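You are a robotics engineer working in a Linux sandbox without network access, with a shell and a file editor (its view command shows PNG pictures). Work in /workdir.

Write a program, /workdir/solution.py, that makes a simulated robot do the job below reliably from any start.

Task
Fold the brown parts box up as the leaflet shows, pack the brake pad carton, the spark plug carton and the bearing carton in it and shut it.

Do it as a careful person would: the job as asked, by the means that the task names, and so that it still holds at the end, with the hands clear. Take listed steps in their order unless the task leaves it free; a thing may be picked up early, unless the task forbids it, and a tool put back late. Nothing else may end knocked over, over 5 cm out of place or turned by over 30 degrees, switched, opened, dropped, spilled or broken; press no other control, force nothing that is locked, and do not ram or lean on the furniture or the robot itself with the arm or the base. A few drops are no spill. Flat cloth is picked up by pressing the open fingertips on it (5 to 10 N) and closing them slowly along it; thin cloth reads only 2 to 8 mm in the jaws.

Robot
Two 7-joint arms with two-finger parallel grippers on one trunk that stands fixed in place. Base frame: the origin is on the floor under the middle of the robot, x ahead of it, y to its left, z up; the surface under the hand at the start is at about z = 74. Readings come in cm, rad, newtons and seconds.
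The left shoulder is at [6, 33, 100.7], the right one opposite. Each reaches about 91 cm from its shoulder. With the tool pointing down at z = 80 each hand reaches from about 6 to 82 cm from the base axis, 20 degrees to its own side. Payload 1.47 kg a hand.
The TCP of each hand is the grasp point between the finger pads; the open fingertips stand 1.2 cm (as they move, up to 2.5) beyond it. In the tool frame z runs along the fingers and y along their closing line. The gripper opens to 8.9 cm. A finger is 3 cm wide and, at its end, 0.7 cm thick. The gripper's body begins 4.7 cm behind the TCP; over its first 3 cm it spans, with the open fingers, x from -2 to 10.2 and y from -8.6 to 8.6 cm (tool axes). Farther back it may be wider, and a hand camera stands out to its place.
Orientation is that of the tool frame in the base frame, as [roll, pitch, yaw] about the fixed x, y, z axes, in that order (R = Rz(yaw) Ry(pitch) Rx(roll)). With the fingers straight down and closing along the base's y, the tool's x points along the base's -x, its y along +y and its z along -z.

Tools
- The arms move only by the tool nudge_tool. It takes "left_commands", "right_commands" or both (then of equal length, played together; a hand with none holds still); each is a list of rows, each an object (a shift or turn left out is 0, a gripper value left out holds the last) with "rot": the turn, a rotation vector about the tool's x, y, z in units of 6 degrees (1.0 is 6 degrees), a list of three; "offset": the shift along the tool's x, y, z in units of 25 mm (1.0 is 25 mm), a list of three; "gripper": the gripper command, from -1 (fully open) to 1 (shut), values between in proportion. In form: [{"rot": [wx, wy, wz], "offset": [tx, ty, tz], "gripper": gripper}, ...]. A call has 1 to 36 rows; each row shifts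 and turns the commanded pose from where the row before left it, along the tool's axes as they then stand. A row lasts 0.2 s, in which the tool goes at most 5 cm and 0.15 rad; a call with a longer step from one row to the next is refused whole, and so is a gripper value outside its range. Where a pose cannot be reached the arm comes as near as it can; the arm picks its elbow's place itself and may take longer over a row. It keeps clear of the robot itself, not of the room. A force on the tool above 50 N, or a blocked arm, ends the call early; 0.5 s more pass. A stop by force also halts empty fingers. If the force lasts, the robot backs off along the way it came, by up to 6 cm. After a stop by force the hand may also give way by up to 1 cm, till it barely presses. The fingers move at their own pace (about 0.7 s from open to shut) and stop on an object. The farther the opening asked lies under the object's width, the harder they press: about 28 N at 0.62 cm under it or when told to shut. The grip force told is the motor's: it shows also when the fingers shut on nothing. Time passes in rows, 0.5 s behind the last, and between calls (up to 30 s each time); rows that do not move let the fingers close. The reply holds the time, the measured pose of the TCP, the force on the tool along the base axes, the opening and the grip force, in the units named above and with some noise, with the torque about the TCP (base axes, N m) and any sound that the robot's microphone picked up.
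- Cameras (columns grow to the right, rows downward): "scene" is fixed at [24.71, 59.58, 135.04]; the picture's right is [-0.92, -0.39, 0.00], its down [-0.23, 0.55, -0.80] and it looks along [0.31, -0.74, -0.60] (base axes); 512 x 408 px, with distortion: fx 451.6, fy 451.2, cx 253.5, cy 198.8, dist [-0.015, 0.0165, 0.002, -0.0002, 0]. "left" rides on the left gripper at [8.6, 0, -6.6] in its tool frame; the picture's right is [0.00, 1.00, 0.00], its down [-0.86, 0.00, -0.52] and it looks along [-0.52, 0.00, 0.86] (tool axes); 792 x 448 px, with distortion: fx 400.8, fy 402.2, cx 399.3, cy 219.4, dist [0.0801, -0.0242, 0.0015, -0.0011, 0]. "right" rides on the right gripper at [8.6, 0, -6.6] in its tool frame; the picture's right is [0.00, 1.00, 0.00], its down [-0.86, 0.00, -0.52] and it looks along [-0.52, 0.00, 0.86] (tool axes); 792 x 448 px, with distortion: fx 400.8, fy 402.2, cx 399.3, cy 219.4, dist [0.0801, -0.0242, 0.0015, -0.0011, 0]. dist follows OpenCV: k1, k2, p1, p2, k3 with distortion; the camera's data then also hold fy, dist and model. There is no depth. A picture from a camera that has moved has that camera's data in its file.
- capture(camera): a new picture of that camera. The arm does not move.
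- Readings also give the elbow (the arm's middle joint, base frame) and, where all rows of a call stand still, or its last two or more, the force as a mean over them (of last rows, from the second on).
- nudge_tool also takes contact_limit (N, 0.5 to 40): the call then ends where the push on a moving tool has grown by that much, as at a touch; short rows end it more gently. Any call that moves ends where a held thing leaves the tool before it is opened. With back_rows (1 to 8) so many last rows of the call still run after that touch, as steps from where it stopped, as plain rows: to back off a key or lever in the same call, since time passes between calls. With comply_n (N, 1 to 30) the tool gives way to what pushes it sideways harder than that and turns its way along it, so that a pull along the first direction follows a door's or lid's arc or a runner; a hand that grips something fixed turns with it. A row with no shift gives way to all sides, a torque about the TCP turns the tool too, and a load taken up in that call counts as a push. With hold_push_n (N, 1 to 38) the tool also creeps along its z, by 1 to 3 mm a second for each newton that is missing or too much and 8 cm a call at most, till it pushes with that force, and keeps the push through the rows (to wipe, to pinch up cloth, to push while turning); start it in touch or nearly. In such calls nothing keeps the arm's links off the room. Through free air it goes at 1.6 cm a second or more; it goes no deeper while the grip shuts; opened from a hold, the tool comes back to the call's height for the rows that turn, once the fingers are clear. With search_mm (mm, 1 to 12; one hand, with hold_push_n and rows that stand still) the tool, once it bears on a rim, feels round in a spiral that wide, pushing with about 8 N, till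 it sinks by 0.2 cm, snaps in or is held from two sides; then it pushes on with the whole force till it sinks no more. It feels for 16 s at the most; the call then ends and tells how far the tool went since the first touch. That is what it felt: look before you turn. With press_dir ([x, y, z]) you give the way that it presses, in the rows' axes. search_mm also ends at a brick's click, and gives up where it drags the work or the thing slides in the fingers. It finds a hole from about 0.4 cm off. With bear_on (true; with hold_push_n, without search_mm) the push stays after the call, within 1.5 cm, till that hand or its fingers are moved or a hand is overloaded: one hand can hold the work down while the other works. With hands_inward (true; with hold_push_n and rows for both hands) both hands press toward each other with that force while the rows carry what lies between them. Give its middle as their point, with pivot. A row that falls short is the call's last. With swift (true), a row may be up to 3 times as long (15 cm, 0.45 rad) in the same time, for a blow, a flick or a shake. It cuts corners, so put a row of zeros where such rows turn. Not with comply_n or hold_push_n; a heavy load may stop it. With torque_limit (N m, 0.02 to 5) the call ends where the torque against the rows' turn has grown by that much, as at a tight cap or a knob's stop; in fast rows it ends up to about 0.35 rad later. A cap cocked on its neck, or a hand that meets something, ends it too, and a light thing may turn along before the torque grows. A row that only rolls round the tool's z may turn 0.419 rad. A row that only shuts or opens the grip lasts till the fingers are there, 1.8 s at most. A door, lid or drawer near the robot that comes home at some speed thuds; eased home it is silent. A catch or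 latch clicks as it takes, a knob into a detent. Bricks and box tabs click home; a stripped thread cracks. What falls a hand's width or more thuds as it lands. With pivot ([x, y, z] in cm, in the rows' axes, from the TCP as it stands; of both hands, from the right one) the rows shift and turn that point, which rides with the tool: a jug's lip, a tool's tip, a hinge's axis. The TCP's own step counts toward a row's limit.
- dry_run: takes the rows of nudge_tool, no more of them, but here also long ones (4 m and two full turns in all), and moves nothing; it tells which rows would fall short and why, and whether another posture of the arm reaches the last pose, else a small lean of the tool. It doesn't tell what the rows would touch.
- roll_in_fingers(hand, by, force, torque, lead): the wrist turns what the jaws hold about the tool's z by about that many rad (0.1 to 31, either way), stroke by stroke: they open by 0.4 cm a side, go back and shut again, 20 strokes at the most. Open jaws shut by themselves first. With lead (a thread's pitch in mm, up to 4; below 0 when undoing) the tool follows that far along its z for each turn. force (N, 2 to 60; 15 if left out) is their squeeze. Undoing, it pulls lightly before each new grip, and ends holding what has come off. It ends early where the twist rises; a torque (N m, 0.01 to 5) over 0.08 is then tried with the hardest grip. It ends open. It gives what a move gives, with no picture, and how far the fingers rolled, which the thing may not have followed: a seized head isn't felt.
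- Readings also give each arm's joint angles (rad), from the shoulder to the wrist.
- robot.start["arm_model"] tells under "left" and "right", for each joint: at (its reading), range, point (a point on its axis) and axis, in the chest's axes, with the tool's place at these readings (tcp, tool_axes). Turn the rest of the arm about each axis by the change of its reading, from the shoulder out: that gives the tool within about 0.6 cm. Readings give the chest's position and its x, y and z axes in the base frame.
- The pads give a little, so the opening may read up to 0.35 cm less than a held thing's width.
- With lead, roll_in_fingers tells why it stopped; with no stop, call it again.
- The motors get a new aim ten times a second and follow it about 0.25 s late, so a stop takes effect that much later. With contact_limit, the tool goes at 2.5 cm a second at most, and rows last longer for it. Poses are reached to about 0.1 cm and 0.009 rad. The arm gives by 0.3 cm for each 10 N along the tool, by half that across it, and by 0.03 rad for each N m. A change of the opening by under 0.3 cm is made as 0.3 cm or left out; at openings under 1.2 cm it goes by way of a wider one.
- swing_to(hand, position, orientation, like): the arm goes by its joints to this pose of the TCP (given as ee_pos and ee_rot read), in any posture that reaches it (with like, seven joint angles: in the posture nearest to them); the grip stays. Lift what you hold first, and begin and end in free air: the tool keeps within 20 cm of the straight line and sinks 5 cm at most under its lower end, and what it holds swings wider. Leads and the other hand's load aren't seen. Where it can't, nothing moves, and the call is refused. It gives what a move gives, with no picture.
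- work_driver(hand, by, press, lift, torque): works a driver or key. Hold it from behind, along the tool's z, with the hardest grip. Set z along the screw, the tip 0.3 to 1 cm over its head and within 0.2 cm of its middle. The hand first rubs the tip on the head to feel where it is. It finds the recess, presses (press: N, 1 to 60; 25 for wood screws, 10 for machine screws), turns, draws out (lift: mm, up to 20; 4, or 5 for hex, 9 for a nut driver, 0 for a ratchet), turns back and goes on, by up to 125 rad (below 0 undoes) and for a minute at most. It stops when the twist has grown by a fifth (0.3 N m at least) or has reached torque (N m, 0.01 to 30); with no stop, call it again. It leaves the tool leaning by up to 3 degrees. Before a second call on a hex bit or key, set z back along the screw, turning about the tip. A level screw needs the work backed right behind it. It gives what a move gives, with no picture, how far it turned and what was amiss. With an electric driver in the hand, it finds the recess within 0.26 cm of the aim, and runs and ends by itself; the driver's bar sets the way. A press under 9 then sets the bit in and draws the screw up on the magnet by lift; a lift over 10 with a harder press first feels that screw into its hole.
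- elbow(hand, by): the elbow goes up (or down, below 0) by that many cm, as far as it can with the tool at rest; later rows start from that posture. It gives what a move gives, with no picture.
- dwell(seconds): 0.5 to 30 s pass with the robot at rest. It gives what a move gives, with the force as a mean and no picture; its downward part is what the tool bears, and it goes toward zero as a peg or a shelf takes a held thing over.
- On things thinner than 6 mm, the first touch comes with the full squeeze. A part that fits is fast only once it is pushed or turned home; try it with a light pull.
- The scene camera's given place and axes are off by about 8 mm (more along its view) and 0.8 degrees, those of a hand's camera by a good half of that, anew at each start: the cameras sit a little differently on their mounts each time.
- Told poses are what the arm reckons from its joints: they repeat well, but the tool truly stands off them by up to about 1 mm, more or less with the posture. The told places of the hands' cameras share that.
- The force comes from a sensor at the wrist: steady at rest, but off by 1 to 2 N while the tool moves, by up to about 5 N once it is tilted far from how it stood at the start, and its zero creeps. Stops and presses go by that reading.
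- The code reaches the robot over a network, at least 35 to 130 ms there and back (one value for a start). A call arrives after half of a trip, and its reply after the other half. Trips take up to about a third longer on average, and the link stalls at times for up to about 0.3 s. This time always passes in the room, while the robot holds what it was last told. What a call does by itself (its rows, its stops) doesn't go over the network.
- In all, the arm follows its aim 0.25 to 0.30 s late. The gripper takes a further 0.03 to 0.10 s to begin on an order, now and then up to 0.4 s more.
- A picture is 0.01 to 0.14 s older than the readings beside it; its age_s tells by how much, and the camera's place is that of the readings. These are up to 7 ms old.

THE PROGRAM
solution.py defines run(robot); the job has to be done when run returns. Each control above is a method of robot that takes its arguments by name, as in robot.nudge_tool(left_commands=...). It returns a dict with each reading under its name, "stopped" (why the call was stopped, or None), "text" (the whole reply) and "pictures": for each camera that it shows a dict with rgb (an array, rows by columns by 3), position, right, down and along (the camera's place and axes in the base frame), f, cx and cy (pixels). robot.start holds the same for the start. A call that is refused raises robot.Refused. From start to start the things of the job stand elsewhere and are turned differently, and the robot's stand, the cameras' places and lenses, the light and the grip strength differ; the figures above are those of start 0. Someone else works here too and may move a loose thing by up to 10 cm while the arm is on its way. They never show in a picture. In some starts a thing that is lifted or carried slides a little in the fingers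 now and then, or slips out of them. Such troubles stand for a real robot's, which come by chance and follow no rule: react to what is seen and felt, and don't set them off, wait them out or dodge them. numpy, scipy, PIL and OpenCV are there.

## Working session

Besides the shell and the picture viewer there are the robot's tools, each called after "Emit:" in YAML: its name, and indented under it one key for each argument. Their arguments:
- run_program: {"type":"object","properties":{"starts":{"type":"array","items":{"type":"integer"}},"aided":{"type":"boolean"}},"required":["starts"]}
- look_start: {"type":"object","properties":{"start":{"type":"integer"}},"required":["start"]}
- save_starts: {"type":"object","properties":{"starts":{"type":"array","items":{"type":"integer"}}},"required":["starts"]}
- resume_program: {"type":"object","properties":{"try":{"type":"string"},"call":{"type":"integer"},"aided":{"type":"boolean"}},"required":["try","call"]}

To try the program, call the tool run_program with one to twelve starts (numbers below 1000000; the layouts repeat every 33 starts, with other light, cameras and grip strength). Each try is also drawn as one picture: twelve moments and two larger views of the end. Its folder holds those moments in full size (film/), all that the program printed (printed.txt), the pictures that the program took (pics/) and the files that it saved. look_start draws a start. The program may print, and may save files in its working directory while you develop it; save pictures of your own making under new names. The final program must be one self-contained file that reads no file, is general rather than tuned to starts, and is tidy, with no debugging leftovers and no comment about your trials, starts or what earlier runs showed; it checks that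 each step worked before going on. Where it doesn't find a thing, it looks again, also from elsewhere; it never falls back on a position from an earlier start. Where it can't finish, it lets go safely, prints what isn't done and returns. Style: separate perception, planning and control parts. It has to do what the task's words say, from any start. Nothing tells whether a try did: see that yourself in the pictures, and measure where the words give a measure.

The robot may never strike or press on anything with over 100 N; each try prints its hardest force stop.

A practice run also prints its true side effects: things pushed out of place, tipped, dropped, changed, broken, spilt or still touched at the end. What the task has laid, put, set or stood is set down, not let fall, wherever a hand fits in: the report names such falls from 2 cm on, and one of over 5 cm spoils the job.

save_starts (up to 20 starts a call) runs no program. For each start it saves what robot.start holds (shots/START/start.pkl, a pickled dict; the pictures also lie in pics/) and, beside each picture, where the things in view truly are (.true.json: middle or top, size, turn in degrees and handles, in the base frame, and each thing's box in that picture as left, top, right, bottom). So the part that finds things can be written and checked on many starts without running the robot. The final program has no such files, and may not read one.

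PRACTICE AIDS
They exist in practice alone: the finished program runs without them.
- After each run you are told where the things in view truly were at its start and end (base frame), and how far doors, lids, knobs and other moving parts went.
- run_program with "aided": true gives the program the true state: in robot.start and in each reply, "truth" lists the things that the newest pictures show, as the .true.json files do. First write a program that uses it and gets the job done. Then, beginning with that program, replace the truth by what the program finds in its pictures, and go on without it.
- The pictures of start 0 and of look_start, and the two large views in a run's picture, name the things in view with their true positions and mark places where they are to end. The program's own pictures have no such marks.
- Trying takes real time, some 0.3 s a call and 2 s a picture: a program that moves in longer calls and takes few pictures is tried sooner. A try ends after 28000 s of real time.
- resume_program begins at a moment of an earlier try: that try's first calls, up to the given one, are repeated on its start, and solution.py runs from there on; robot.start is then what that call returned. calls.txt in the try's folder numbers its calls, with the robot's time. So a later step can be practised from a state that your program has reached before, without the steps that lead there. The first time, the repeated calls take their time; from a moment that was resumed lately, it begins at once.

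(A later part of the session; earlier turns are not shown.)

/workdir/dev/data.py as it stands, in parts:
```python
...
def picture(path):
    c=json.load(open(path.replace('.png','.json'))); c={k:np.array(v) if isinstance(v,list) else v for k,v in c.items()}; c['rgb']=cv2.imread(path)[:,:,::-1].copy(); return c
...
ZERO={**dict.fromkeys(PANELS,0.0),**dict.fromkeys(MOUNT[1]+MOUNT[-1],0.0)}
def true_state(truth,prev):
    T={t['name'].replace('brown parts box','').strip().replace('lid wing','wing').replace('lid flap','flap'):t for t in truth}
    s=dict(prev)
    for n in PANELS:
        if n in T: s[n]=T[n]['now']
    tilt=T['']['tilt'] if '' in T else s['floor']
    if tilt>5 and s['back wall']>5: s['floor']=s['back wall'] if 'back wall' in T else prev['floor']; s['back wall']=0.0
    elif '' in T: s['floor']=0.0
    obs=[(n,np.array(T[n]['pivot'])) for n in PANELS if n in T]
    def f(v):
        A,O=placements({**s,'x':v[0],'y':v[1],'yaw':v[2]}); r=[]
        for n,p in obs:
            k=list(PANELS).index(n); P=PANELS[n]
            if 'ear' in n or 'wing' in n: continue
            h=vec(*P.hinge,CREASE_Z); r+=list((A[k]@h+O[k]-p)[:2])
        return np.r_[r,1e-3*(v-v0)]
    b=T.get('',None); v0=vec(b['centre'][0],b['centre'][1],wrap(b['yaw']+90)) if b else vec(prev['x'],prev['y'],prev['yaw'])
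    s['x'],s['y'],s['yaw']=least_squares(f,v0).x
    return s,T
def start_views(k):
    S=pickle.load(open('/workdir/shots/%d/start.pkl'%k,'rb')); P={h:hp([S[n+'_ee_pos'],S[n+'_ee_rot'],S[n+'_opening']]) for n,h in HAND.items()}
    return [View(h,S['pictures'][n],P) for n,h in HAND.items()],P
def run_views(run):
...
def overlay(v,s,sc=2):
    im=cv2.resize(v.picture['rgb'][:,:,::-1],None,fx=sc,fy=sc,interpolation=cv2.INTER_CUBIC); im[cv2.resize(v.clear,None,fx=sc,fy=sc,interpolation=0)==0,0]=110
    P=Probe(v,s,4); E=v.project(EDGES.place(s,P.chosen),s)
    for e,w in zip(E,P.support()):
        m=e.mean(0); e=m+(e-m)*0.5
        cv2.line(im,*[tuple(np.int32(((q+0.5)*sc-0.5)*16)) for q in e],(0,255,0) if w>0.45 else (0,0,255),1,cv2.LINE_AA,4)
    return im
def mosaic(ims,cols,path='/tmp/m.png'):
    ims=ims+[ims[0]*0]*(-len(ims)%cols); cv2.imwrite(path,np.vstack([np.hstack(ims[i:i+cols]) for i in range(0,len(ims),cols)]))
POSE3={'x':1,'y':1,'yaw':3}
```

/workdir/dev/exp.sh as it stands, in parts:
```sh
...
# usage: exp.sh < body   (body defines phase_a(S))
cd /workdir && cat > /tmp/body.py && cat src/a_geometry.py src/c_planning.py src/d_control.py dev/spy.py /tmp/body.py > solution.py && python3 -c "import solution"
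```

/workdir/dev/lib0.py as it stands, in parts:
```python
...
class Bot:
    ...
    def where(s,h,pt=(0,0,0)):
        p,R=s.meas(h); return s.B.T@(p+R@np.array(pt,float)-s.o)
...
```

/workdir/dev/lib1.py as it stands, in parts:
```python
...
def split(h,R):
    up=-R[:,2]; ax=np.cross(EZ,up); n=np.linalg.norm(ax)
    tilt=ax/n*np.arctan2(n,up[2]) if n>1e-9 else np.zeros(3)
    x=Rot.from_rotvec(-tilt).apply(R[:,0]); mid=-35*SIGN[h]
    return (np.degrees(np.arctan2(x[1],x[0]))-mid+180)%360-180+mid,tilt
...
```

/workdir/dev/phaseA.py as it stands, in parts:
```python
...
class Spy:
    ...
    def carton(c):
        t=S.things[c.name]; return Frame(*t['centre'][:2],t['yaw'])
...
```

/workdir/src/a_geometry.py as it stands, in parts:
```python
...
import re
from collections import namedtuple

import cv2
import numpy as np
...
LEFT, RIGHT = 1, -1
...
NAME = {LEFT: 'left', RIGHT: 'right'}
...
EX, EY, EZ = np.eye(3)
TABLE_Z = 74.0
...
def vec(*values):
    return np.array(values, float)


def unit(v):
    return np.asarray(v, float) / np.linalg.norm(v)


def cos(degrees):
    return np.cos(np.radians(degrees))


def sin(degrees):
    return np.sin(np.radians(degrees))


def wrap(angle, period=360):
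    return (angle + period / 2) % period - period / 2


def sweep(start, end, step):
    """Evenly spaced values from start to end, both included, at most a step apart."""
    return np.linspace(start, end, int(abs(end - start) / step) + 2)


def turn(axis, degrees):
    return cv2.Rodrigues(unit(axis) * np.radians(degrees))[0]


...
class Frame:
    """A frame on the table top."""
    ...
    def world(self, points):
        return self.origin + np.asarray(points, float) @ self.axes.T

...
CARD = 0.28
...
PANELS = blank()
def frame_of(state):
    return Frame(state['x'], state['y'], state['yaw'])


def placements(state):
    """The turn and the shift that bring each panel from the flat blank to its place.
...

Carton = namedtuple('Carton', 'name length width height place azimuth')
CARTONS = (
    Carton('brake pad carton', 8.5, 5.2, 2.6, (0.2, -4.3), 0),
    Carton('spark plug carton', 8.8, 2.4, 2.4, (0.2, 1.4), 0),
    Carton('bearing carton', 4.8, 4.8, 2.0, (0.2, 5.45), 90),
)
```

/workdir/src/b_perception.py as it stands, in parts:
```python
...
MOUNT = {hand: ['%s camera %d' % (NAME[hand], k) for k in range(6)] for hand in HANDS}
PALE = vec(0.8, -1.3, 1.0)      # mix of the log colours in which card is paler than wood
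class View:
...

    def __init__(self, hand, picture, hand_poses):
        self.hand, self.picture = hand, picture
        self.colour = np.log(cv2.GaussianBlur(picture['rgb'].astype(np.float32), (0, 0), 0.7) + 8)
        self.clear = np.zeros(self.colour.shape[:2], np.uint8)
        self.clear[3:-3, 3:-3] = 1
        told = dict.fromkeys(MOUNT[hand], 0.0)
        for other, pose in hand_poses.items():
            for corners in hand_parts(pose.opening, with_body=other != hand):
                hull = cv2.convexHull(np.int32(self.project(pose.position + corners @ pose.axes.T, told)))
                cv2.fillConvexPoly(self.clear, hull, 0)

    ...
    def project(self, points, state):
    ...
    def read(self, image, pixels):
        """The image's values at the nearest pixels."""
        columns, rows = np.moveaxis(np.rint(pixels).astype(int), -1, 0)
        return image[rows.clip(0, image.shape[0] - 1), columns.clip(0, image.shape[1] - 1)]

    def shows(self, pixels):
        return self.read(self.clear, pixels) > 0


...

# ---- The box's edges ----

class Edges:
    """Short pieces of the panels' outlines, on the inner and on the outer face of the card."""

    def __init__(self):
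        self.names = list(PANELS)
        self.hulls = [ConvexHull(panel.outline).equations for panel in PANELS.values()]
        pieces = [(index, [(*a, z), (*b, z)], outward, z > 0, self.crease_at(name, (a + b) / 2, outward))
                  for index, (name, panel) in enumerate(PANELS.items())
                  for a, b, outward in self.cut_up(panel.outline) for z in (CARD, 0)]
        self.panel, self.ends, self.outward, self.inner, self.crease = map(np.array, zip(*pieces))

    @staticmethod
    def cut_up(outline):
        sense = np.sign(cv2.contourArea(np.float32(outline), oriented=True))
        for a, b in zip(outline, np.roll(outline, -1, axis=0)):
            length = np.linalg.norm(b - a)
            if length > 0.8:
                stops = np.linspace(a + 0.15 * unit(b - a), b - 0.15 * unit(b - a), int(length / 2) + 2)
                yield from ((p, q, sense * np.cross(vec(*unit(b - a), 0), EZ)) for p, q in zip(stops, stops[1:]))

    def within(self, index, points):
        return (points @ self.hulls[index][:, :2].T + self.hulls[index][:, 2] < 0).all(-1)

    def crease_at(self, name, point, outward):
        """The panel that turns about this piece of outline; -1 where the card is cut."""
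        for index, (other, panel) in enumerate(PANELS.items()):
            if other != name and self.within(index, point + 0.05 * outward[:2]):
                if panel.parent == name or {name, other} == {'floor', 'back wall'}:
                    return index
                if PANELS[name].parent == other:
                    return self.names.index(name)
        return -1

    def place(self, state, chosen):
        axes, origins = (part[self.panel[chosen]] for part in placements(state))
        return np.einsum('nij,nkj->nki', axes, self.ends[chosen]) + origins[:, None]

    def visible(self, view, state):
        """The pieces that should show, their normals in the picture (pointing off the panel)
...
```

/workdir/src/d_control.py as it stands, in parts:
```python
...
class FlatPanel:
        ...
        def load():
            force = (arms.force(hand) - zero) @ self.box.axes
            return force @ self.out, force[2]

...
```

View /tmp/m.png

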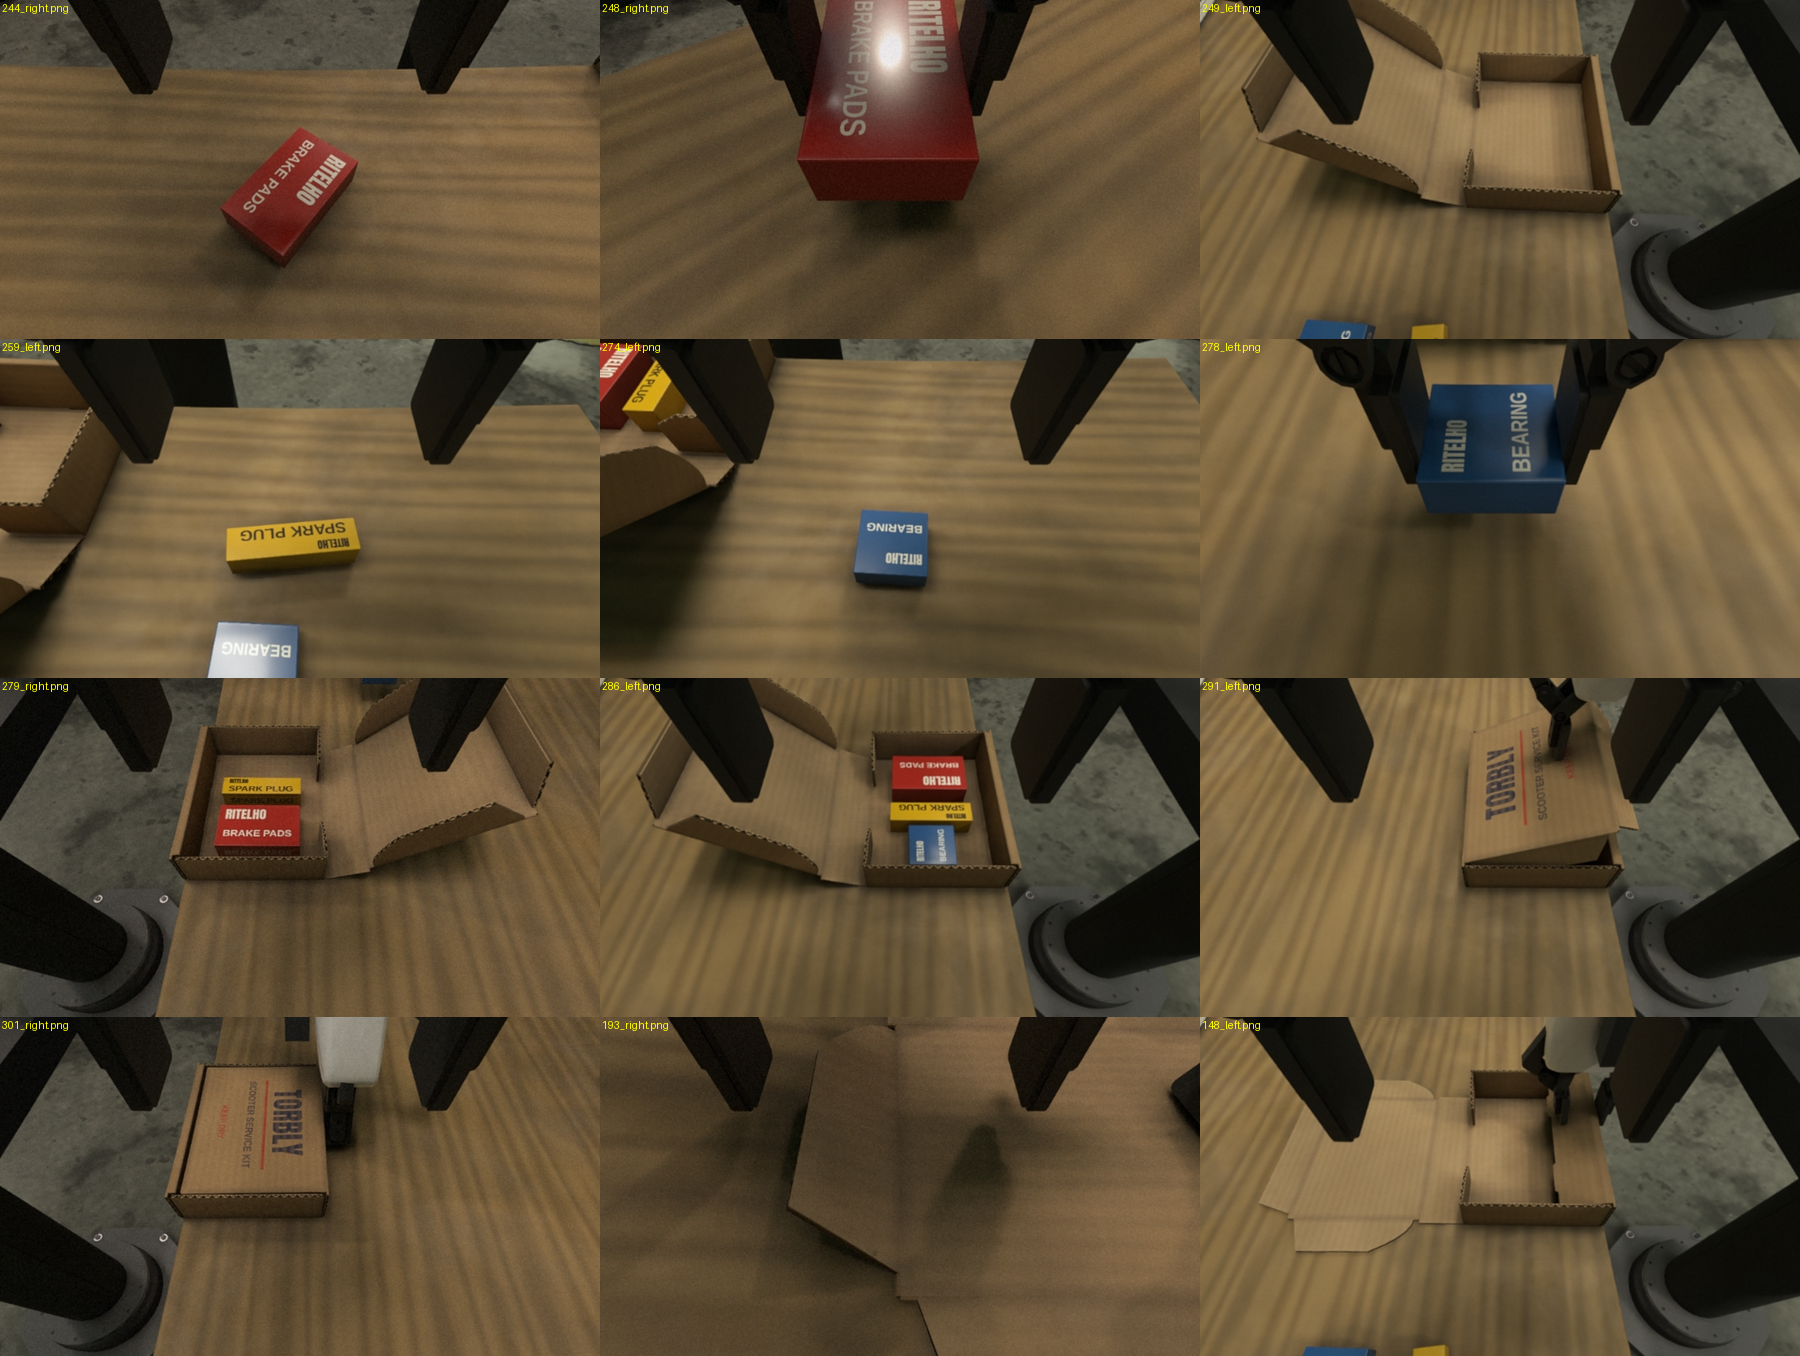

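```bash
cd /workdir && cat > /tmp/t2.py <<'E'
exec(open('/workdir/dev/data.py').read())
import matplotlib; matplotlib.use('Agg')
E
cat > /tmp/t2.py <<'E'
exec(open('/workdir/dev/data.py').read())
img=np.full((900,1200,3),255,np.uint8); COL=[(0,0,255),(0,170,220),(255,0,0)]
def put(c,col,n):
    c=c[np.random.permutation(len(c))[:n]]; u=np.int32(450+(c[:,0]-c[:,1])*300); v=np.int32(620-(c[:,1]-c[:,2])*280); ok=(u>=0)&(u<1200)&(v>=0)&(v<900); img[v[ok],u[ok]]=col
allv=[]
for k in range(20):
    sv,P=start_views(k)
    for v in sv:
        T=json.load(open('/workdir/shots/%d/pics/000_%s.true.json'%(k,NAME[v.hand]))); T=T['things'] if isinstance(T,dict) else T
        allv.append((v,{t['name']:t for t in T}))
for r in ('035_start9','035_start5','035_start12'):
    allv+=[(v,v.T) for v in run_views(r)[1] if v.tag in('survey1','survey2','carton','flat','reared','flap')]
fg=[]
for v,T in allv:
    bg=v.clear.copy()
    for c,col in zip(CARTONS,COL):
        if c.name not in T: continue
        t=T[c.name]; f=Frame(*t['centre'][:2],t['yaw'])
        pts=np.array([(x*c.length/2,y*c.width/2,z*c.height) for x in(-1,1) for y in(-1,1) for z in(0,1)])
        m=np.zeros_like(bg); cv2.fillConvexPoly(m,cv2.convexHull(np.int32(v.project(f.world(pts),ZERO))),1)
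        bg[cv2.dilate(m,np.ones((41,41)))>0]=0; m=cv2.erode(m,np.ones((15,15)))*v.clear
        fg.append((v.colour[m>0],col))
    put(v.colour[bg>0],(90,90,90),6000)
for c,col in fg: put(c,col,500)
for a in np.arange(-1.5,2.6,0.5):
    cv2.line(img,(int(450+a*300),0),(int(450+a*300),899),(0,200,0),1); cv2.line(img,(0,int(620-a*280)),(1199,int(620-a*280)),(0,200,0),1)
    cv2.putText(img,'%.1f'%a,(int(450+a*300),890),0,.5,(0,0,0)); cv2.putText(img,'%.1f'%a,(2,int(620-a*280)),0,.5,(0,0,0))
cv2.imwrite('/tmp/m.png',img)
E
python3 /tmp/t2.py
```

```text
(no output)
```

View /tmp/m.png

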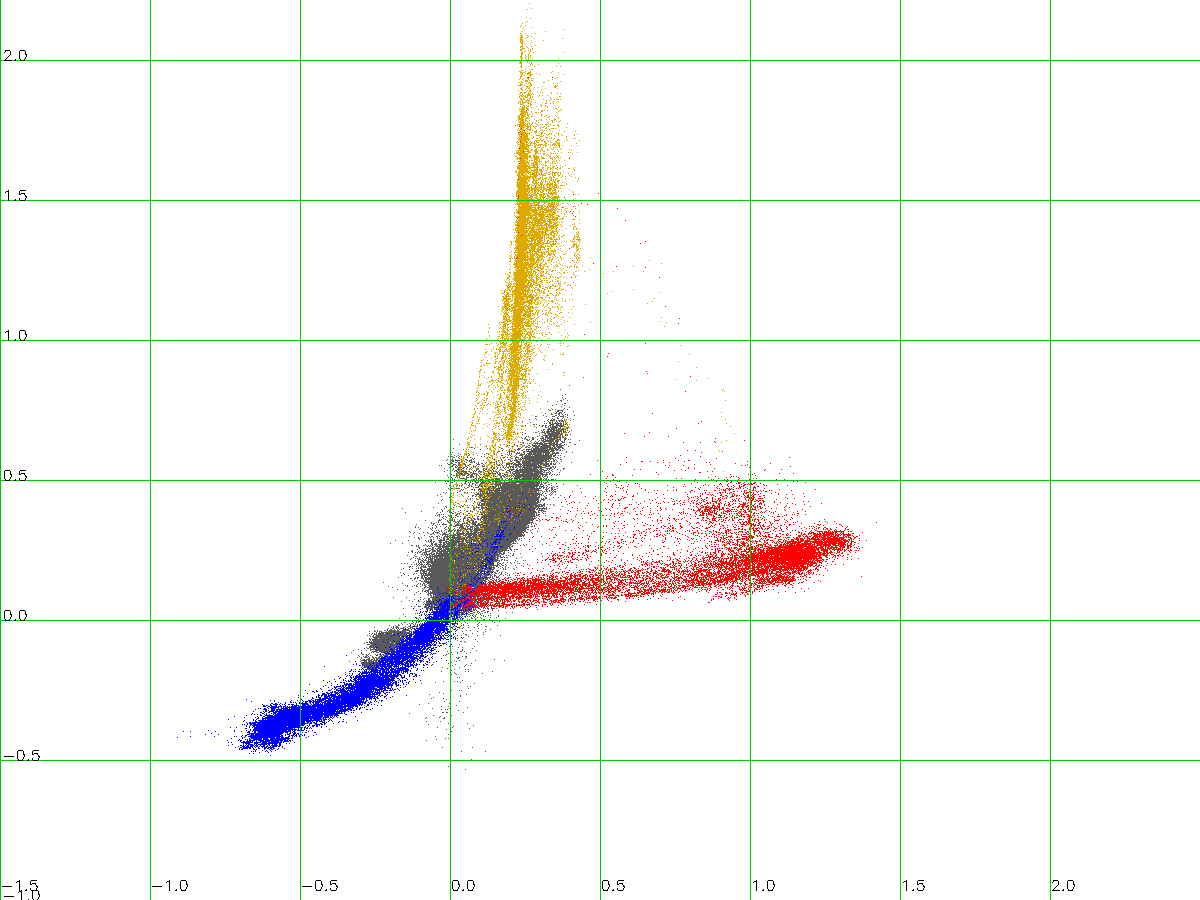

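```bash
cd /workdir && python3 - <<'E'
s=open('src/b_perception.py').read()
head=s[:s.index("# ---- The box's edges ----")]
head=head.replace("def __init__(self, hand, picture, hand_poses):","def __init__(self, hand, picture, hand_poses):")
body='''# ---- The box's edges ----

class Edges:
    """Short pieces of the panels' outlines, on the inner and on the outer face of the card."""

    def __init__(self):
        self.names = list(PANELS)
        self.hulls = [ConvexHull(panel.outline).equations for panel in PANELS.values()]
        pieces = [(index, [(*a, z), (*b, z)], outward, z > 0, self.crease_at(name, (a + b) / 2, outward))
                  for index, (name, panel) in enumerate(PANELS.items())
                  for a, b, outward in self.cut_up(panel.outline) for z in (CARD, 0)]
        self.panel, self.ends, self.outward, self.inner, self.crease = map(np.array, zip(*pieces))

    @staticmethod
    def cut_up(outline):
        sense = np.sign(cv2.contourArea(np.float32(outline), oriented=True))
        for a, b in zip(outline, np.roll(outline, -1, axis=0)):
            length = np.linalg.norm(b - a)
            if length > 0.8:
                stops = np.linspace(a + 0.15 * unit(b - a), b - 0.15 * unit(b - a), int(length / 2) + 2)
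                yield from ((p, q, sense * np.cross(vec(*unit(b - a), 0), EZ)) for p, q in zip(stops, stops[1:]))

    def within(self, index, points):
        return (points @ self.hulls[index][:, :2].T + self.hulls[index][:, 2] < 0).all(-1)

    def crease_at(self, name, point, outward):
        """The panel that turns about this piece of outline; -1 where the card is cut."""
        for index, (other, panel) in enumerate(PANELS.items()):
            if other != name and self.within(index, point + 0.05 * outward[:2]):
                if panel.parent == name or {name, other} == {'floor', 'back wall'}:
                    return index
                if PANELS[name].parent == other:
                    return self.names.index(name)
        return -1

    def place(self, state, pieces):
        axes, origins = (part[self.panel[pieces]] for part in placements(state))
        return np.einsum('nij,nkj->nki', axes, self.ends[pieces]) + origins[:, None]

    def exposed(self, camera, state, panels):
        """The pieces of these panels that no card hides from the camera, their directions off
        their panels, and which of them bound an inner face that is turned up to the light."""
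        axes, origins = placements(state)
        folded = vec(*(abs(state[name]) for name in self.names))[self.crease] > 30
        wanted = np.array([name in panels for name in self.names])[self.panel]
        pieces = np.flatnonzero(wanted & ((self.crease < 0) | folded))
        ends = self.place(state, pieces)
        up = axes[self.panel[pieces], 2, 2] > 0.7
        hidden = up & ~self.inner[pieces] & (ends[:, 0, 2] < TABLE_Z + 0.5)
        for index in range(len(self.names)):
            points, eye = (ends - origins[index]) @ axes[index], (camera - origins[index]) @ axes[index]
            for z in (0.03, CARD - 0.03):
                share = (z - points[..., 2]) / (eye[2] - points[..., 2] + 1e-9)
                hits = (points + share[..., None] * (eye - points))[..., :2]
                hidden |= ((share > 0) & (share < 1) & self.within(index, hits)).any(1)
        pieces = pieces[~hidden]
        outward = np.einsum('nij,nj->ni', axes[self.panel[pieces]], self.outward[pieces])
        return pieces, outward, up[~hidden] & self.inner[pieces] & (self.crease[pieces] < 0)


EDGES = Edges()


class Probe:
    """The steps in colour that a view shows across the expected edges, within some pixels."""

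    def __init__(self, view, state, panels, reach):
        pieces, outward, lit = EDGES.exposed(view.camera(state)[0], state, panels)
        places = EDGES.place(state, pieces)
        ends = view.project(places, state)
        along = ends[:, 1] - ends[:, 0]
        length = np.linalg.norm(along, axis=1)
        normals = along[:, ::-1] * (1, -1) / np.maximum(length, 1)[:, None]
        off = view.project(places[:, 0] + 0.3 * outward, state) - ends[:, 0]
        normals[(off * normals).sum(1) < 0] *= -1
        shown = view.shows(ends).all(1) & (length > 6)
        self.view, self.pieces, self.normals, self.middles = view, pieces[shown], normals[shown], ends[shown].mean(1)
        self.shift, self.strength = self.steps(ends[shown], lit[shown], np.arange(-reach - 2, reach + 3))

    def steps(self, ends, lit, shifts):
        line = ends[:, :1] + np.linspace(0, 1, 9)[:, None] * (ends[:, 1:] - ends[:, :1])
        grid = np.float32(line[:, :, None] + shifts[:, None] * self.normals[:, None, None])
        rows = grid.reshape(-1, len(shifts), 2)
        samples = cv2.remap(self.view.colour, rows, None, cv2.INTER_LINEAR) if len(rows) else np.zeros(0)
        profile = samples.reshape(-1, 9, len(shifts), 3).mean(1)
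        step = (profile[:, :-2] - profile[:, 2:]) / 2
        size = np.sqrt((step ** 2).mean(2)) * (~lit[:, None] | (step @ PALE + step.mean(2) > 0))
        before, middle, after = size[:, :-2], size[:, 1:-1], size[:, 2:]
        peak = (middle > before) & (middle >= after) & self.view.shows(grid[:, 4, 2:-2])
        fraction = (after - before) / np.maximum(2 * (2 * middle - before - after), 1e-6)
        return shifts[2:-2] + fraction * peak, peak * middle ** 2 / (middle ** 2 + 0.04 ** 2)

    def offsets(self, state):
        """How far the edges of another state lie off the probed ones, in pixels."""
        middles = self.view.project(EDGES.place(state, self.pieces), state).mean(1)
        return ((middles - self.middles) * self.normals).sum(1)

    def pull(self, offsets, blur):
        """The step that each edge is drawn to, and how much that counts."""
        weights = self.strength ** 2 * np.exp(-0.5 * ((self.shift - offsets[:, None]) / blur) ** 2)
        total = weights.sum(1) + 1e-9
        return (weights * self.shift).sum(1) / total, total / (total + 0.15)

    def seen(self, blur=1.3):
        """How clearly each edge shows where it is expected, from 0 to 1."""
        return (self.strength * np.exp(-0.5 * (self.shift / blur) ** 2)).max(1, initial=0)


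def support(views, state, panels=PANELS):
    """The share of the expected edges that are seen, of those along or those across the
    picture, whichever is less. Few edges count for little."""
    probes = [Probe(view, state, panels, 4) for view in views]
    weights = np.concatenate([probe.normals ** 2 for probe in probes])
    return (np.concatenate([probe.seen() for probe in probes]) @ weights / (weights.sum(0) + 3)).min()


def evidence(views, state, panels, blur=1.3):
    """The edges that are seen count for the state, those that are missing against it."""
    return sum((Probe(view, state, panels, int(2 * blur) + 2).seen(blur) - 0.25 - 0.04 * blur).sum() for view in views)


def align(views, state, spread, panels=PANELS, blurs=(6, 3.5, 2, 1.2)):
    """Adjusts the entries of the state that have a spread till its edges lie on those seen."""
    keys, scale = list(spread), vec(*spread.values())
    state, moved = dict(state), np.zeros(len(keys))
    for blur in blurs:
        probes = [Probe(view, state, panels, int(2.5 * blur) + 3) for view in views]
        slopes = np.column_stack([np.concatenate([probe.offsets({**state, key: state[key] + 0.01}) for probe in probes])
                                  for key in keys]) / 0.01 * scale
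        bounds = np.cumsum([len(probe.pieces) for probe in probes])[:-1]
        change = np.zeros(len(keys))
        for _ in range(8):
            pulls = [probe.pull(offsets, blur) for probe, offsets in zip(probes, np.split(slopes @ change, bounds))]
            target, weight = (np.concatenate(part) for part in zip(*pulls))
            weighted = slopes.T * weight / (2 * blur) ** 2
            change = np.linalg.solve(weighted @ slopes + np.eye(len(keys)), weighted @ target - moved)
        moved += change
        state.update({key: state[key] + step for key, step in zip(keys, change * scale)})
    return state


# ---- Finding and following the box ----

PLACE = {'x': 1.0, 'y': 1.0, 'yaw': 3.0}
PLAIN, DOUBTFUL = 0.52, 0.38      # support above which a fit is sure, and below which it is refused


def search_box(views, state, panels, reach, swing, count=6):
    """The likeliest places of the box within a reach and a swing of the state's."""
    shifts, turns = np.arange(-reach, reach + 0.1, 0.8), np.arange(-swing, swing + 0.1, 2.5)
    grid = np.stack(np.meshgrid(shifts, shifts, [0], indexing='ij'), -1).reshape(-1, 1, 3)
    score = np.zeros((len(turns), len(grid)))
    centre = frame_of(state).origin
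    for view in views:
        pale, bright = (cv2.GaussianBlur(view.colour @ mix, (0, 0), 3) for mix in (PALE, np.ones(3) / 3))
        pieces, outward, lit = EDGES.exposed(view.camera(state)[0], state, panels)
        middles = EDGES.place(state, pieces).mean(1) - centre
        for k, angle in enumerate(turns):
            inside, outside = (view.project(centre + grid + (middles + side * outward) @ turn(EZ, angle).T, state)
                               for side in (-0.8, 0.8))
            paler, brighter = (view.read(image, inside) - view.read(image, outside) for image in (pale, bright))
            step = np.where(lit, paler.clip(-0.15, 0.15), 0.3 * abs(brighter).clip(0, 0.6) - 0.06)
            score[k] += (step * (view.shows(inside) & view.shows(outside))).sum(1)
    found = []
    for _ in range(count):
        k, place = np.unravel_index(score.argmax(), score.shape)
        x, y, _ = centre + grid[place, 0]
        found.append({**state, 'x': x, 'y': y, 'yaw': state['yaw'] + turns[k]})
        score[np.ix_(abs(turns - turns[k]) < 6, np.linalg.norm(grid - grid[place], axis=2)[:, 0] < 2)] = -np.inf
    return found


def calibrate(views, state):
    """Fits the flat blank and the cameras' mounts together, from views that differ in azimuth."""
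    spread = {**PLACE, **dict.fromkeys(MOUNT[LEFT] + MOUNT[RIGHT], 0.45)}
    return align(views, state, spread, blurs=(8, 6, 4, 3, 2, 1.2, 1.2))


def find_blank(views):
    state = {'x': 53.0, 'y': 0.0, 'yaw': 0.0, **dict.fromkeys([*PANELS, *MOUNT[LEFT], *MOUNT[RIGHT]], 0.0)}
    fits = [calibrate(views, guess) for guess in search_box(views, state, PANELS, 24, 60, count=4)]
    return max(fits, key=lambda fit: evidence(views, fit, PANELS))


def scan_angles(views, state, ranges, panels):
    """Tries the angles of some creases over their ranges, judged by the edges of the panels."""
    steps = {name: np.degrees(0.5 / radius(name, panels)) for name in ranges}
    tried = [{**state, **dict(zip(ranges, angles))}
             for angles in product(*(sweep(*ranges[name], steps[name]) for name in ranges))]
    tried.sort(key=lambda guess: -evidence(views, guess, panels, 3.5))
    spread = {name: 2 * step for name, step in steps.items()}
    fits = [align(views, guess, spread, panels, (3.5, 2, 1.2)) for guess in tried[:6]]
    return max(fits, key=lambda fit: evidence(views, fit, panels))


def track_box(views, state, loose=()):
    """Follows the box from its last state; None if the views do not bear the result out.

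    Each entry of loose gives the ranges of creases that may have moved, to be tried together."""
    firm = set(PANELS) - carried_by(*loose)
    fit = align(views, state, PLACE, firm)
    if support(views, fit, firm) < PLAIN:
        others = [align(views, guess, PLACE, firm) for guess in search_box(views, state, firm, 12, 20)]
        fit = max([fit] + others, key=lambda other: support(views, other, firm))
    for k, ranges in enumerate(loose):
        fit = scan_angles(views, fit, ranges, carried_by(ranges) - carried_by(*loose[k + 1:]))
    bent = {name: 4.0 for name in PANELS if abs(fit[name]) > 3}
    fit = align(views, fit, {**PLACE, **bent}, blurs=(3, 2, 1.2))
    return fit if support(views, fit) > DOUBTFUL else None


def find_table_edge(views, state):
    """The x at which the grey floor gives way to the wood; None if no such step shows."""
    xs, ys = np.arange(20, 55, 0.2), np.arange(-40, 40, 1.0)
    grid = np.stack(np.meshgrid(xs, ys, [TABLE_Z], indexing='ij'), -1)[:, :, 0]
    total, count = np.zeros(len(xs) - 4), np.zeros(len(xs) - 4)
    for view in views:
        pixels = view.project(grid, state)
        brown = view.read(cv2.GaussianBlur(view.colour @ vec(1, 0, -1), (0, 0), 2), pixels)
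        shown = view.shows(pixels[4:]) & view.shows(pixels[:-4])
        total += ((brown[4:] - brown[:-4]).clip(-0.4, 0.4) * shown).sum(1)
        count += shown.sum(1)
    step = total / (count + 10)
    return xs[2:-2][step > 0.85 * step.max()].mean() if step.max() > 0.12 else None


# ---- Cartons ----

Sighting = namedtuple('Sighting', 'frame misfit')
FLAT_ON_ITS_FACE = 0.12      # the misfit of a carton that is seen whole and lies as expected
BEARINGS = np.array([(cos(a), sin(a)) for a in range(0, 360, 15)])


def outlines(view, carton):
    """The convex outlines of the patches that have the carton's colour, the largest first."""
    patches = cv2.morphologyEx(np.uint8(view.colour @ carton.tint > 1), cv2.MORPH_OPEN, np.ones((3, 3)))
    patches = cv2.morphologyEx(patches, cv2.MORPH_CLOSE, np.ones((11, 11)))
    hulls = [cv2.convexHull(c) for c in cv2.findContours(patches, cv2.RETR_EXTERNAL, cv2.CHAIN_APPROX_SIMPLE)[0]]
    return [hull[:, 0] for hull in sorted(hulls, key=cv2.contourArea, reverse=True)[:3] if cv2.contourArea(hull) > 250]


def extents(pixels):
    return (pixels @ BEARINGS.T).max(0)


def fit_carton(view, state, carton, outline, floor):
    """Places the carton so that the outline lies within its own and covers its top; its
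    sides may be hidden or in the dark."""
    camera, axes = view.camera(state)
    ray = axes @ vec(*(outline.mean(0) - (view.picture['cx'], view.picture['cy'])), view.picture['f'])
    middle = camera + ray * (TABLE_Z + floor + carton.height - camera[2]) / min(ray[2], -1)
    pixel = (middle - camera) @ axes[:, 2] / view.picture['f']
    seen = extents(outline)

    def misfits(place):
        corners = view.project(Frame(*place).world(carton_corners(carton) + floor * EZ), state)
        whole, top = extents(corners) - seen, extents(corners[4:]) - seen
        return pixel * np.concatenate([np.minimum(whole, 0.15 * whole), np.maximum(top, 0)])

    best = min((least_squares(misfits, (*middle[:2], yaw), x_scale=(1, 1, 15)) for yaw in (0, 45, 90, 135)),
               key=lambda fit: fit.cost)
    return Sighting(Frame(*best.x), np.sqrt(2 * best.cost / len(BEARINGS)))


def sight_carton(views, state, carton, table_edge, floor=0.0):
    """The best sighting of the carton on the table, or None."""
    sightings = [fit_carton(view, state, carton, outline, floor) for view in views for outline in outlines(view, carton)]
    return min((s for s in sightings if table_edge < s.frame.x < table_edge + 50 and abs(s.frame.y) < 60 and s.misfit < 2),
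               key=lambda s: s.misfit, default=None)
'''
open('src/b_perception.py','w').write(head+body)
g=open('src/a_geometry.py').read()
g=g.replace("from collections import namedtuple\n","from collections import namedtuple\nfrom itertools import product\n")
g=g[:g.index("Carton = namedtuple")]+'''def carried_by(*groups):
    """The panels that move when the creases named in the groups turn."""
    moved = set().union(*groups)
    for name, panel in PANELS.items():
        if panel.parent in moved:
            moved.add(name)
    return moved


def radius(name, panels):
    """How far the panels reach from a crease when they lie flat."""
    crease = PANELS[name]
    return max(abs((PANELS[other].outline - crease.hinge) @ np.cross(crease.axis, EZ)[:2]).max() for other in panels)


# A carton's tint is the mix of log colours that exceeds 1 on it alone. Its place is in the
# box's frame, and its azimuth is that of the left hand that sets it down there.
Carton = namedtuple('Carton', 'name length width height tint place azimuth')
CARTONS = (
    Carton('brake pad carton', 8.5, 5.2, 2.6, vec(3.3, -5.0, 1.7), (0.2, -4.3), 0),
    Carton('spark plug carton', 8.8, 2.4, 2.4, vec(-1.0, 2.5, -1.5), (0.2, 1.4), 0),
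    Carton('bearing carton', 4.8, 4.8, 2.0, vec(-6.0, 0.0, 6.0), (0.2, 5.45), 90),
)


def carton_corners(carton):
    """The corners in the carton's own frame, the four lower ones first."""
    return np.array([(x * carton.length / 2, y * carton.width / 2, z * carton.height)
                     for z in (0, 1) for x, y in ((1, 1), (-1, 1), (-1, -1), (1, -1))])
'''
open('src/a_geometry.py','w').write(g)
d=open('dev/data.py').read()
d=d.replace("P=Probe(v,s,4); E=v.project(EDGES.place(s,P.chosen),s)","P=Probe(v,s,PANELS,4); E=v.project(EDGES.place(s,P.pieces),s)").replace("P.support()","P.seen()")
d=d.replace("    if tilt>5 and s['back wall']>5:","    if 5<tilt<60 and s['back wall']>5 and s['lid']<10:")
open('dev/data.py','w').write(d)
E
cat > /tmp/t3.py <<'E'
exec(open('/workdir/dev/data.py').read())
import time
run=sys.argv[1]; sv,V=run_views(run); t0=time.time()
sur=[v for v in V if v.tag=='survey2']; lo=[v for v in V if v.tag=='flat']; t=lo[0].true
def err(s,t): return vec(*[s[k]-t[k] for k in POSE3])
s=find_blank(sv+sur); print('find',err(s,t),'%.2f'%support(sv+sur,s),'%.1fs'%(time.time()-t0),'edge',find_table_edge(sur,s))
s2=calibrate(sur+lo,{**s,**dict.fromkeys(MOUNT[1]+MOUNT[-1],0.)}); print('cal nostart',err(s2,t),'%.2f'%support(lo,s2),vec(*[s2[k] for k in MOUNT[1]+MOUNT[-1]]))
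s=calibrate(sv+sur+lo,{**s,**dict.fromkeys(MOUNT[1]+MOUNT[-1],0.)}); print('cal',err(s,t),'%.2f'%support(lo,s),vec(*[s[k] for k in MOUNT[1]+MOUNT[-1]]),'edge',find_table_edge(sur,s))
pickle.dump({k:s[k] for k in MOUNT[1]+MOUNT[-1]},open('/tmp/mount_%s.pkl'%run,'wb'))
edge=find_table_edge(sur,s)
for i,v in enumerate(sv+V):
    if i>=2 and v.tag not in('survey2','flat','parked','carton','packing','packed'): continue
    T=getattr(v,'T',None) or {k:x for u in V[:6] for k,x in u.T.items()}; line=''
    for c in CARTONS:
        inb=c.name in T and T[c.name]['foot_top_z'][0]>74.15
        g=sight_carton([v],s,c,edge,CARD*inb)
        if g is None: line+=' | %-28s'%('-' if c.name not in T or i<2 else 'MISSED')
        elif c.name not in T: line+=' | ?? %.1f %.1f m%.2f'%(g.frame.x,g.frame.y,g.misfit)
        else: line+=' | %5.2f %5.2f %5.1f m%.2f%s    '%(g.frame.x-T[c.name]['centre'][0],g.frame.y-T[c.name]['centre'][1],wrap(g.frame.yaw-T[c.name]['yaw'],90 if c.length==c.width else 180),g.misfit,'*' if g.misfit<FLAT_ON_ITS_FACE else ' ')
    print('%2d %-8s %-5s'%(i-2,getattr(v,'tag','start'),NAME[v.hand]),line)
E
python3 /tmp/t3.py 035_start9 & python3 /tmp/t3.py 035_start5 > /tmp/o5; wait; cat /tmp/o5
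```

```text
find [-0.12 -0.1   0.11] 0.80 13.3s edge 44.499999999999915
cal nostart [-0.08 -0.09  0.24] 0.69 [-0.25  0.49  0.21 -0.17  0.09 -0.39 -0.15 -0.5   0.14 -0.38 -0.06 -0.18]
cal [-0.09 -0.09  0.21] 0.68 [-0.3   0.53  0.22 -0.1   0.16 -0.35 -0.23 -0.49  0.12 -0.37  0.06 -0.18] edge 44.499999999999915
-2 start    left   | -                            | -0.34 -0.06   0.5 m0.05*     | -0.45 -0.10   2.0 m0.13     
-1 start    right  | -0.09  0.02   0.9 m0.05*     | -0.70 -1.89 -11.3 m0.39      | -0.40 -0.43  -1.7 m0.12     
 2 survey2  left   | MISSED                       | -0.28  0.06  -1.3 m0.11*     | MISSED                      
 3 survey2  right  | -0.50  0.01  -9.0 m0.50      | MISSED                       | MISSED                      
 4 flat     left   | -2.05  5.32 -40.5 m1.60      |  0.15 -2.33  -2.3 m1.44      | -0.43 -0.09   0.8 m0.08*    
 5 flat     right  | MISSED                       |  0.29 -1.59   2.0 m0.15      | -1.14 -1.38  14.2 m0.73     
 6 parked   left   | -1.72  4.64 -45.4 m1.16      | MISSED                       | -0.37 -0.12   1.2 m0.10*    
 7 parked   left   | -2.07  4.99 -44.9 m1.37      | MISSED                       |  0.22 -1.31  16.4 m0.97     
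39 carton   right  | -0.06 -0.15   1.0 m0.04*     | MISSED                       | MISSED                      
41 packing  left   | MISSED                       | MISSED                       | -0.35 -2.30  -8.9 m1.59     
42 packed   right  | -0.03 -0.13   0.1 m0.05*     | -0.07 -4.34  -6.9 m0.67      | -0.44 -1.29  -7.9 m0.29     
43 carton   left   | MISSED                       |  0.05  0.04  -0.2 m0.09*     | -1.89  1.73   0.0 m1.86     
45 packing  right  | -0.03 -0.13   0.6 m0.05*     | MISSED                       | -0.46 -1.31  -7.8 m0.29     
46 packed   left   | -0.12 -0.27  -0.0 m0.05*     | -0.07 -0.14  -0.8 m0.06*     | -0.50 -2.69 -11.2 m1.84     
47 carton   left   | -0.56  2.17  27.6 m0.63      |  2.23  0.11  21.3 m0.45      | -0.01  0.04   0.2 m0.09*    
49 packing  right  | -0.02 -0.08   0.7 m0.04*     |  0.03 -0.33  -0.3 m0.07*     |  0.38 -0.07   0.9 m0.87     
50 packed   left   | -0.08 -0.23  -0.2 m0.04*     | -0.02 -0.07  -0.7 m0.05*     | -0.05 -0.17  -1.0 m0.15     
find [ 0.07  0.01 -0.03] 0.76 11.7s edge 34.699999999999946
cal nostart [ 0.05  0.03 -0.07] 0.72 [-0.47 -0.09 -0.56 -0.68 -0.13 -0.31  0.33 -0.41  0.58 -0.23  0.09 -0.06]
cal [ 0.05 -0.01  0.04] 0.73 [-0.49 -0.09 -0.47 -0.75 -0.   -0.43  0.29 -0.47  0.62 -0.29  0.13 -0.15] edge 34.699999999999946
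-2 start    left   | -                            | -0.17 -0.08   0.0 m0.06*     | -0.30 -0.12  -1.7 m0.09*    
-1 start    right  |  0.04  0.05   0.0 m0.05*     | -                            | -                           
 2 survey2  left   | MISSED                       |  0.10 -0.18  -0.6 m0.12*     |  0.07 -0.19   0.2 m0.13     
 3 survey2  right  |  0.79 -1.41 -11.6 m1.48      | MISSED                       | MISSED                      
 4 flat     left   | -0.04 -0.26  -1.9 m0.10*     | -0.03 -1.82   5.6 m1.80      | MISSED                      
 5 flat     right  |  0.75  1.01  -2.8 m0.74      | MISSED                       | MISSED                      
 6 parked   right  |  1.10  2.79  81.3 m1.64      | MISSED                       | MISSED                      
38 carton   right  |  0.12  0.12  -0.2 m0.07*     | MISSED                       | MISSED                      
40 packing  left   |  0.91  1.67  14.5 m1.22      | MISSED                       | MISSED                      
41 packed   right  |  0.14 -0.08   0.2 m0.06*     |  0.27 -4.23   1.1 m0.57      | MISSED                      
42 carton   left   | MISSED                       |  0.35 -0.07   0.8 m0.06*     | MISSED                      
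44 packing  right  |  0.13 -0.10   0.2 m0.06*     | MISSED                       | MISSED                      
45 packed   left   |  0.09 -0.03  -0.9 m0.04*     |  0.13  0.05  -1.3 m0.07*     | MISSED                      
46 carton   left   | MISSED                       | MISSED                       |  0.34 -0.09   0.0 m0.09*    
47 carton   left   | MISSED                       | MISSED                       | -0.18  0.17  -1.5 m0.07*    
48 carton   right  |  0.14 -0.03   0.4 m0.04*     |  0.17 -0.20  -1.1 m0.06*     | MISSED                      
```

```bash
cd /workdir && cat > /tmp/t4.py <<'E'
exec(open('/workdir/dev/data.py').read())
ims=[]
for run in ('035_start9','035_start5','035_start12'):
    sv,V=run_views(run); M=pickle.load(open('/tmp/mount_%s.pkl'%run,'rb'))
    xs,ys=np.arange(20,55,0.1),np.arange(-40,40,0.1); grid=np.stack(np.meshgrid(xs,ys,[TABLE_Z],indexing='ij'),-1)[:,:,0]
    print(run,find_table_edge([v for v in V if v.tag=='survey2'],M),[find_table_edge([v],M) for v in V if v.tag in('survey2','flat')])
    for v in V:
        if v.tag=='survey2':
            im=v.read(v.picture['rgb'][:,:,::-1],v.project(grid,M)).copy()
            for x in range(25,55,5): cv2.line(im,(0,(x-20)*10),(40,(x-20)*10),(0,255,255)); cv2.putText(im,str(x),(42,(x-20)*10+4),0,.4,(0,255,255))
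            ims.append(im)
mosaic(ims,2)
E
python3 /tmp/t4.py
```

```text
035_start9 44.499999999999915 [np.float64(44.39999999999991), np.float64(44.499999999999915), None, np.float64(44.59999999999991)]
035_start5 34.699999999999946 [np.float64(34.699999999999946), np.float64(34.699999999999946), np.float64(34.699999999999946), np.float64(34.599999999999945)]Traceback (most recent call last):
  File "/tmp/t4.py", line 4, in <module>
    sv,V=run_views(run); M=pickle.load(open('/tmp/mount_%s.pkl'%run,'rb'))
                                       ~~~~^^^^^^^^^^^^^^^^^^^^^^^^^^^^^^
FileNotFoundError: [Errno 2] No such file or directory: '/tmp/mount_035_start12.pkl'
```

View /tmp/m.png

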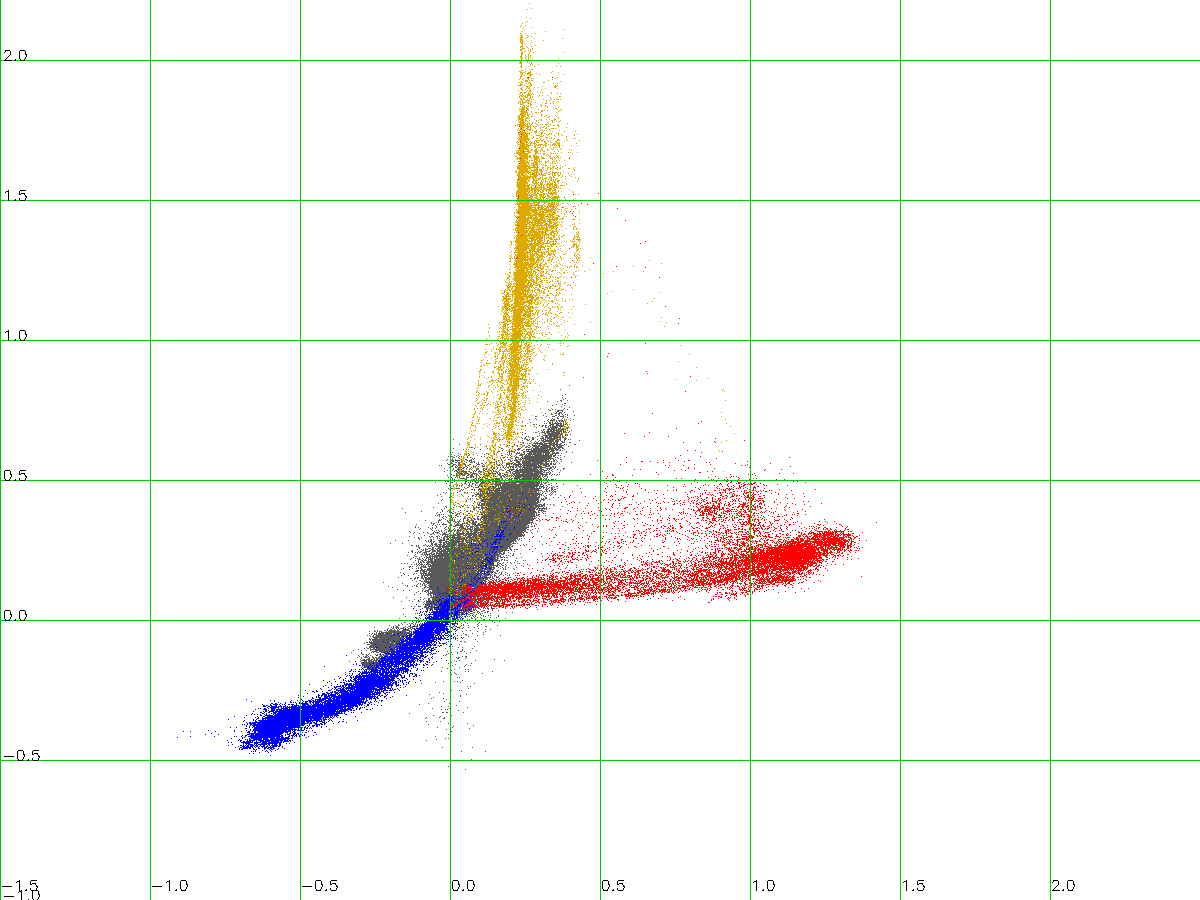

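```bash
cd /workdir && python3 /tmp/t3.py 035_start12 | grep -v "^ *[0-9]* \(flat\|survey2\|parked\)" & python3 /tmp/t3.py 033_start1 > /tmp/o5; wait; head -3 /tmp/o5; python3 /tmp/t4.py
```

```text
find [0.02 0.03 0.04] 0.75 13.2s edge 24.499999999999986
cal nostart [-0.03  0.06  0.1 ] 0.72 [-0.07  0.03 -0.11 -0.06  0.3  -0.37  0.32  0.01  0.65 -0.3  -0.06  0.16]
cal [-0.03  0.03  0.06] 0.69 [-0.07  0.1  -0.11  0.02  0.31 -0.36  0.31  0.01  0.61 -0.28 -0.    0.2 ] edge 24.499999999999986
-2 start    left   | -                            |  0.10  0.19   0.2 m0.22      | -0.13 -0.04  -0.6 m0.11*    
-1 start    right  |  1.80  0.62  86.0 m1.06      | -                            | -                           
37 carton   right  |  0.09  0.01  -0.9 m0.05*     | MISSED                       | MISSED                      
39 packing  left   | MISSED                       | MISSED                       | MISSED                      
40 packed   right  |  0.06 -0.26   0.6 m0.06*     | -0.52 -5.87  13.8 m1.36      | MISSED                      
41 carton   left   | MISSED                       |  0.13  0.06  -1.3 m0.08*     | -1.49  0.24  14.7 m0.98     
43 packing  right  |  0.07 -0.25   0.4 m0.05*     | MISSED                       | MISSED                      
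44 packed   left   |  0.06 -0.07  -0.8 m0.05*     |  0.11  0.07  -2.1 m0.07*     | MISSED                      
45 carton   left   | MISSED                       | MISSED                       |  0.14  0.04   0.1 m0.10*    
47 packing  right  |  0.08 -0.17   0.6 m0.04*     |  0.09 -0.26  -1.1 m0.08*     | MISSED                      
48 packed   left   |  0.07 -0.08  -0.5 m0.05*     |  0.11  0.07  -1.9 m0.07*     |  0.05  0.03  -1.1 m0.10*    
find [-0.06  0.01  0.08] 0.71 13.4s edge 29.399999999999967
cal nostart [-0.05 -0.04 -0.06] 0.68 [ 0.26  0.15 -0.31  0.21  0.02 -0.07  0.25 -0.02 -0.51  0.01  0.03  0.13]
cal [-0.05 -0.02  0.  ] 0.63 [ 0.35  0.15 -0.36  0.23 -0.12 -0.16  0.14  0.07 -0.56  0.12  0.19  0.08] edge 29.399999999999967
035_start9 44.499999999999915 [np.float64(44.39999999999991), np.float64(44.499999999999915), None, np.float64(44.59999999999991)]
035_start5 34.699999999999946 [np.float64(34.699999999999946), np.float64(34.699999999999946), np.float64(34.699999999999946), np.float64(34.599999999999945)]
035_start12 24.499999999999986 [np.float64(24.39999999999998), np.float64(24.599999999999984), np.float64(24.69999999999998), np.float64(24.499999999999986)]
```

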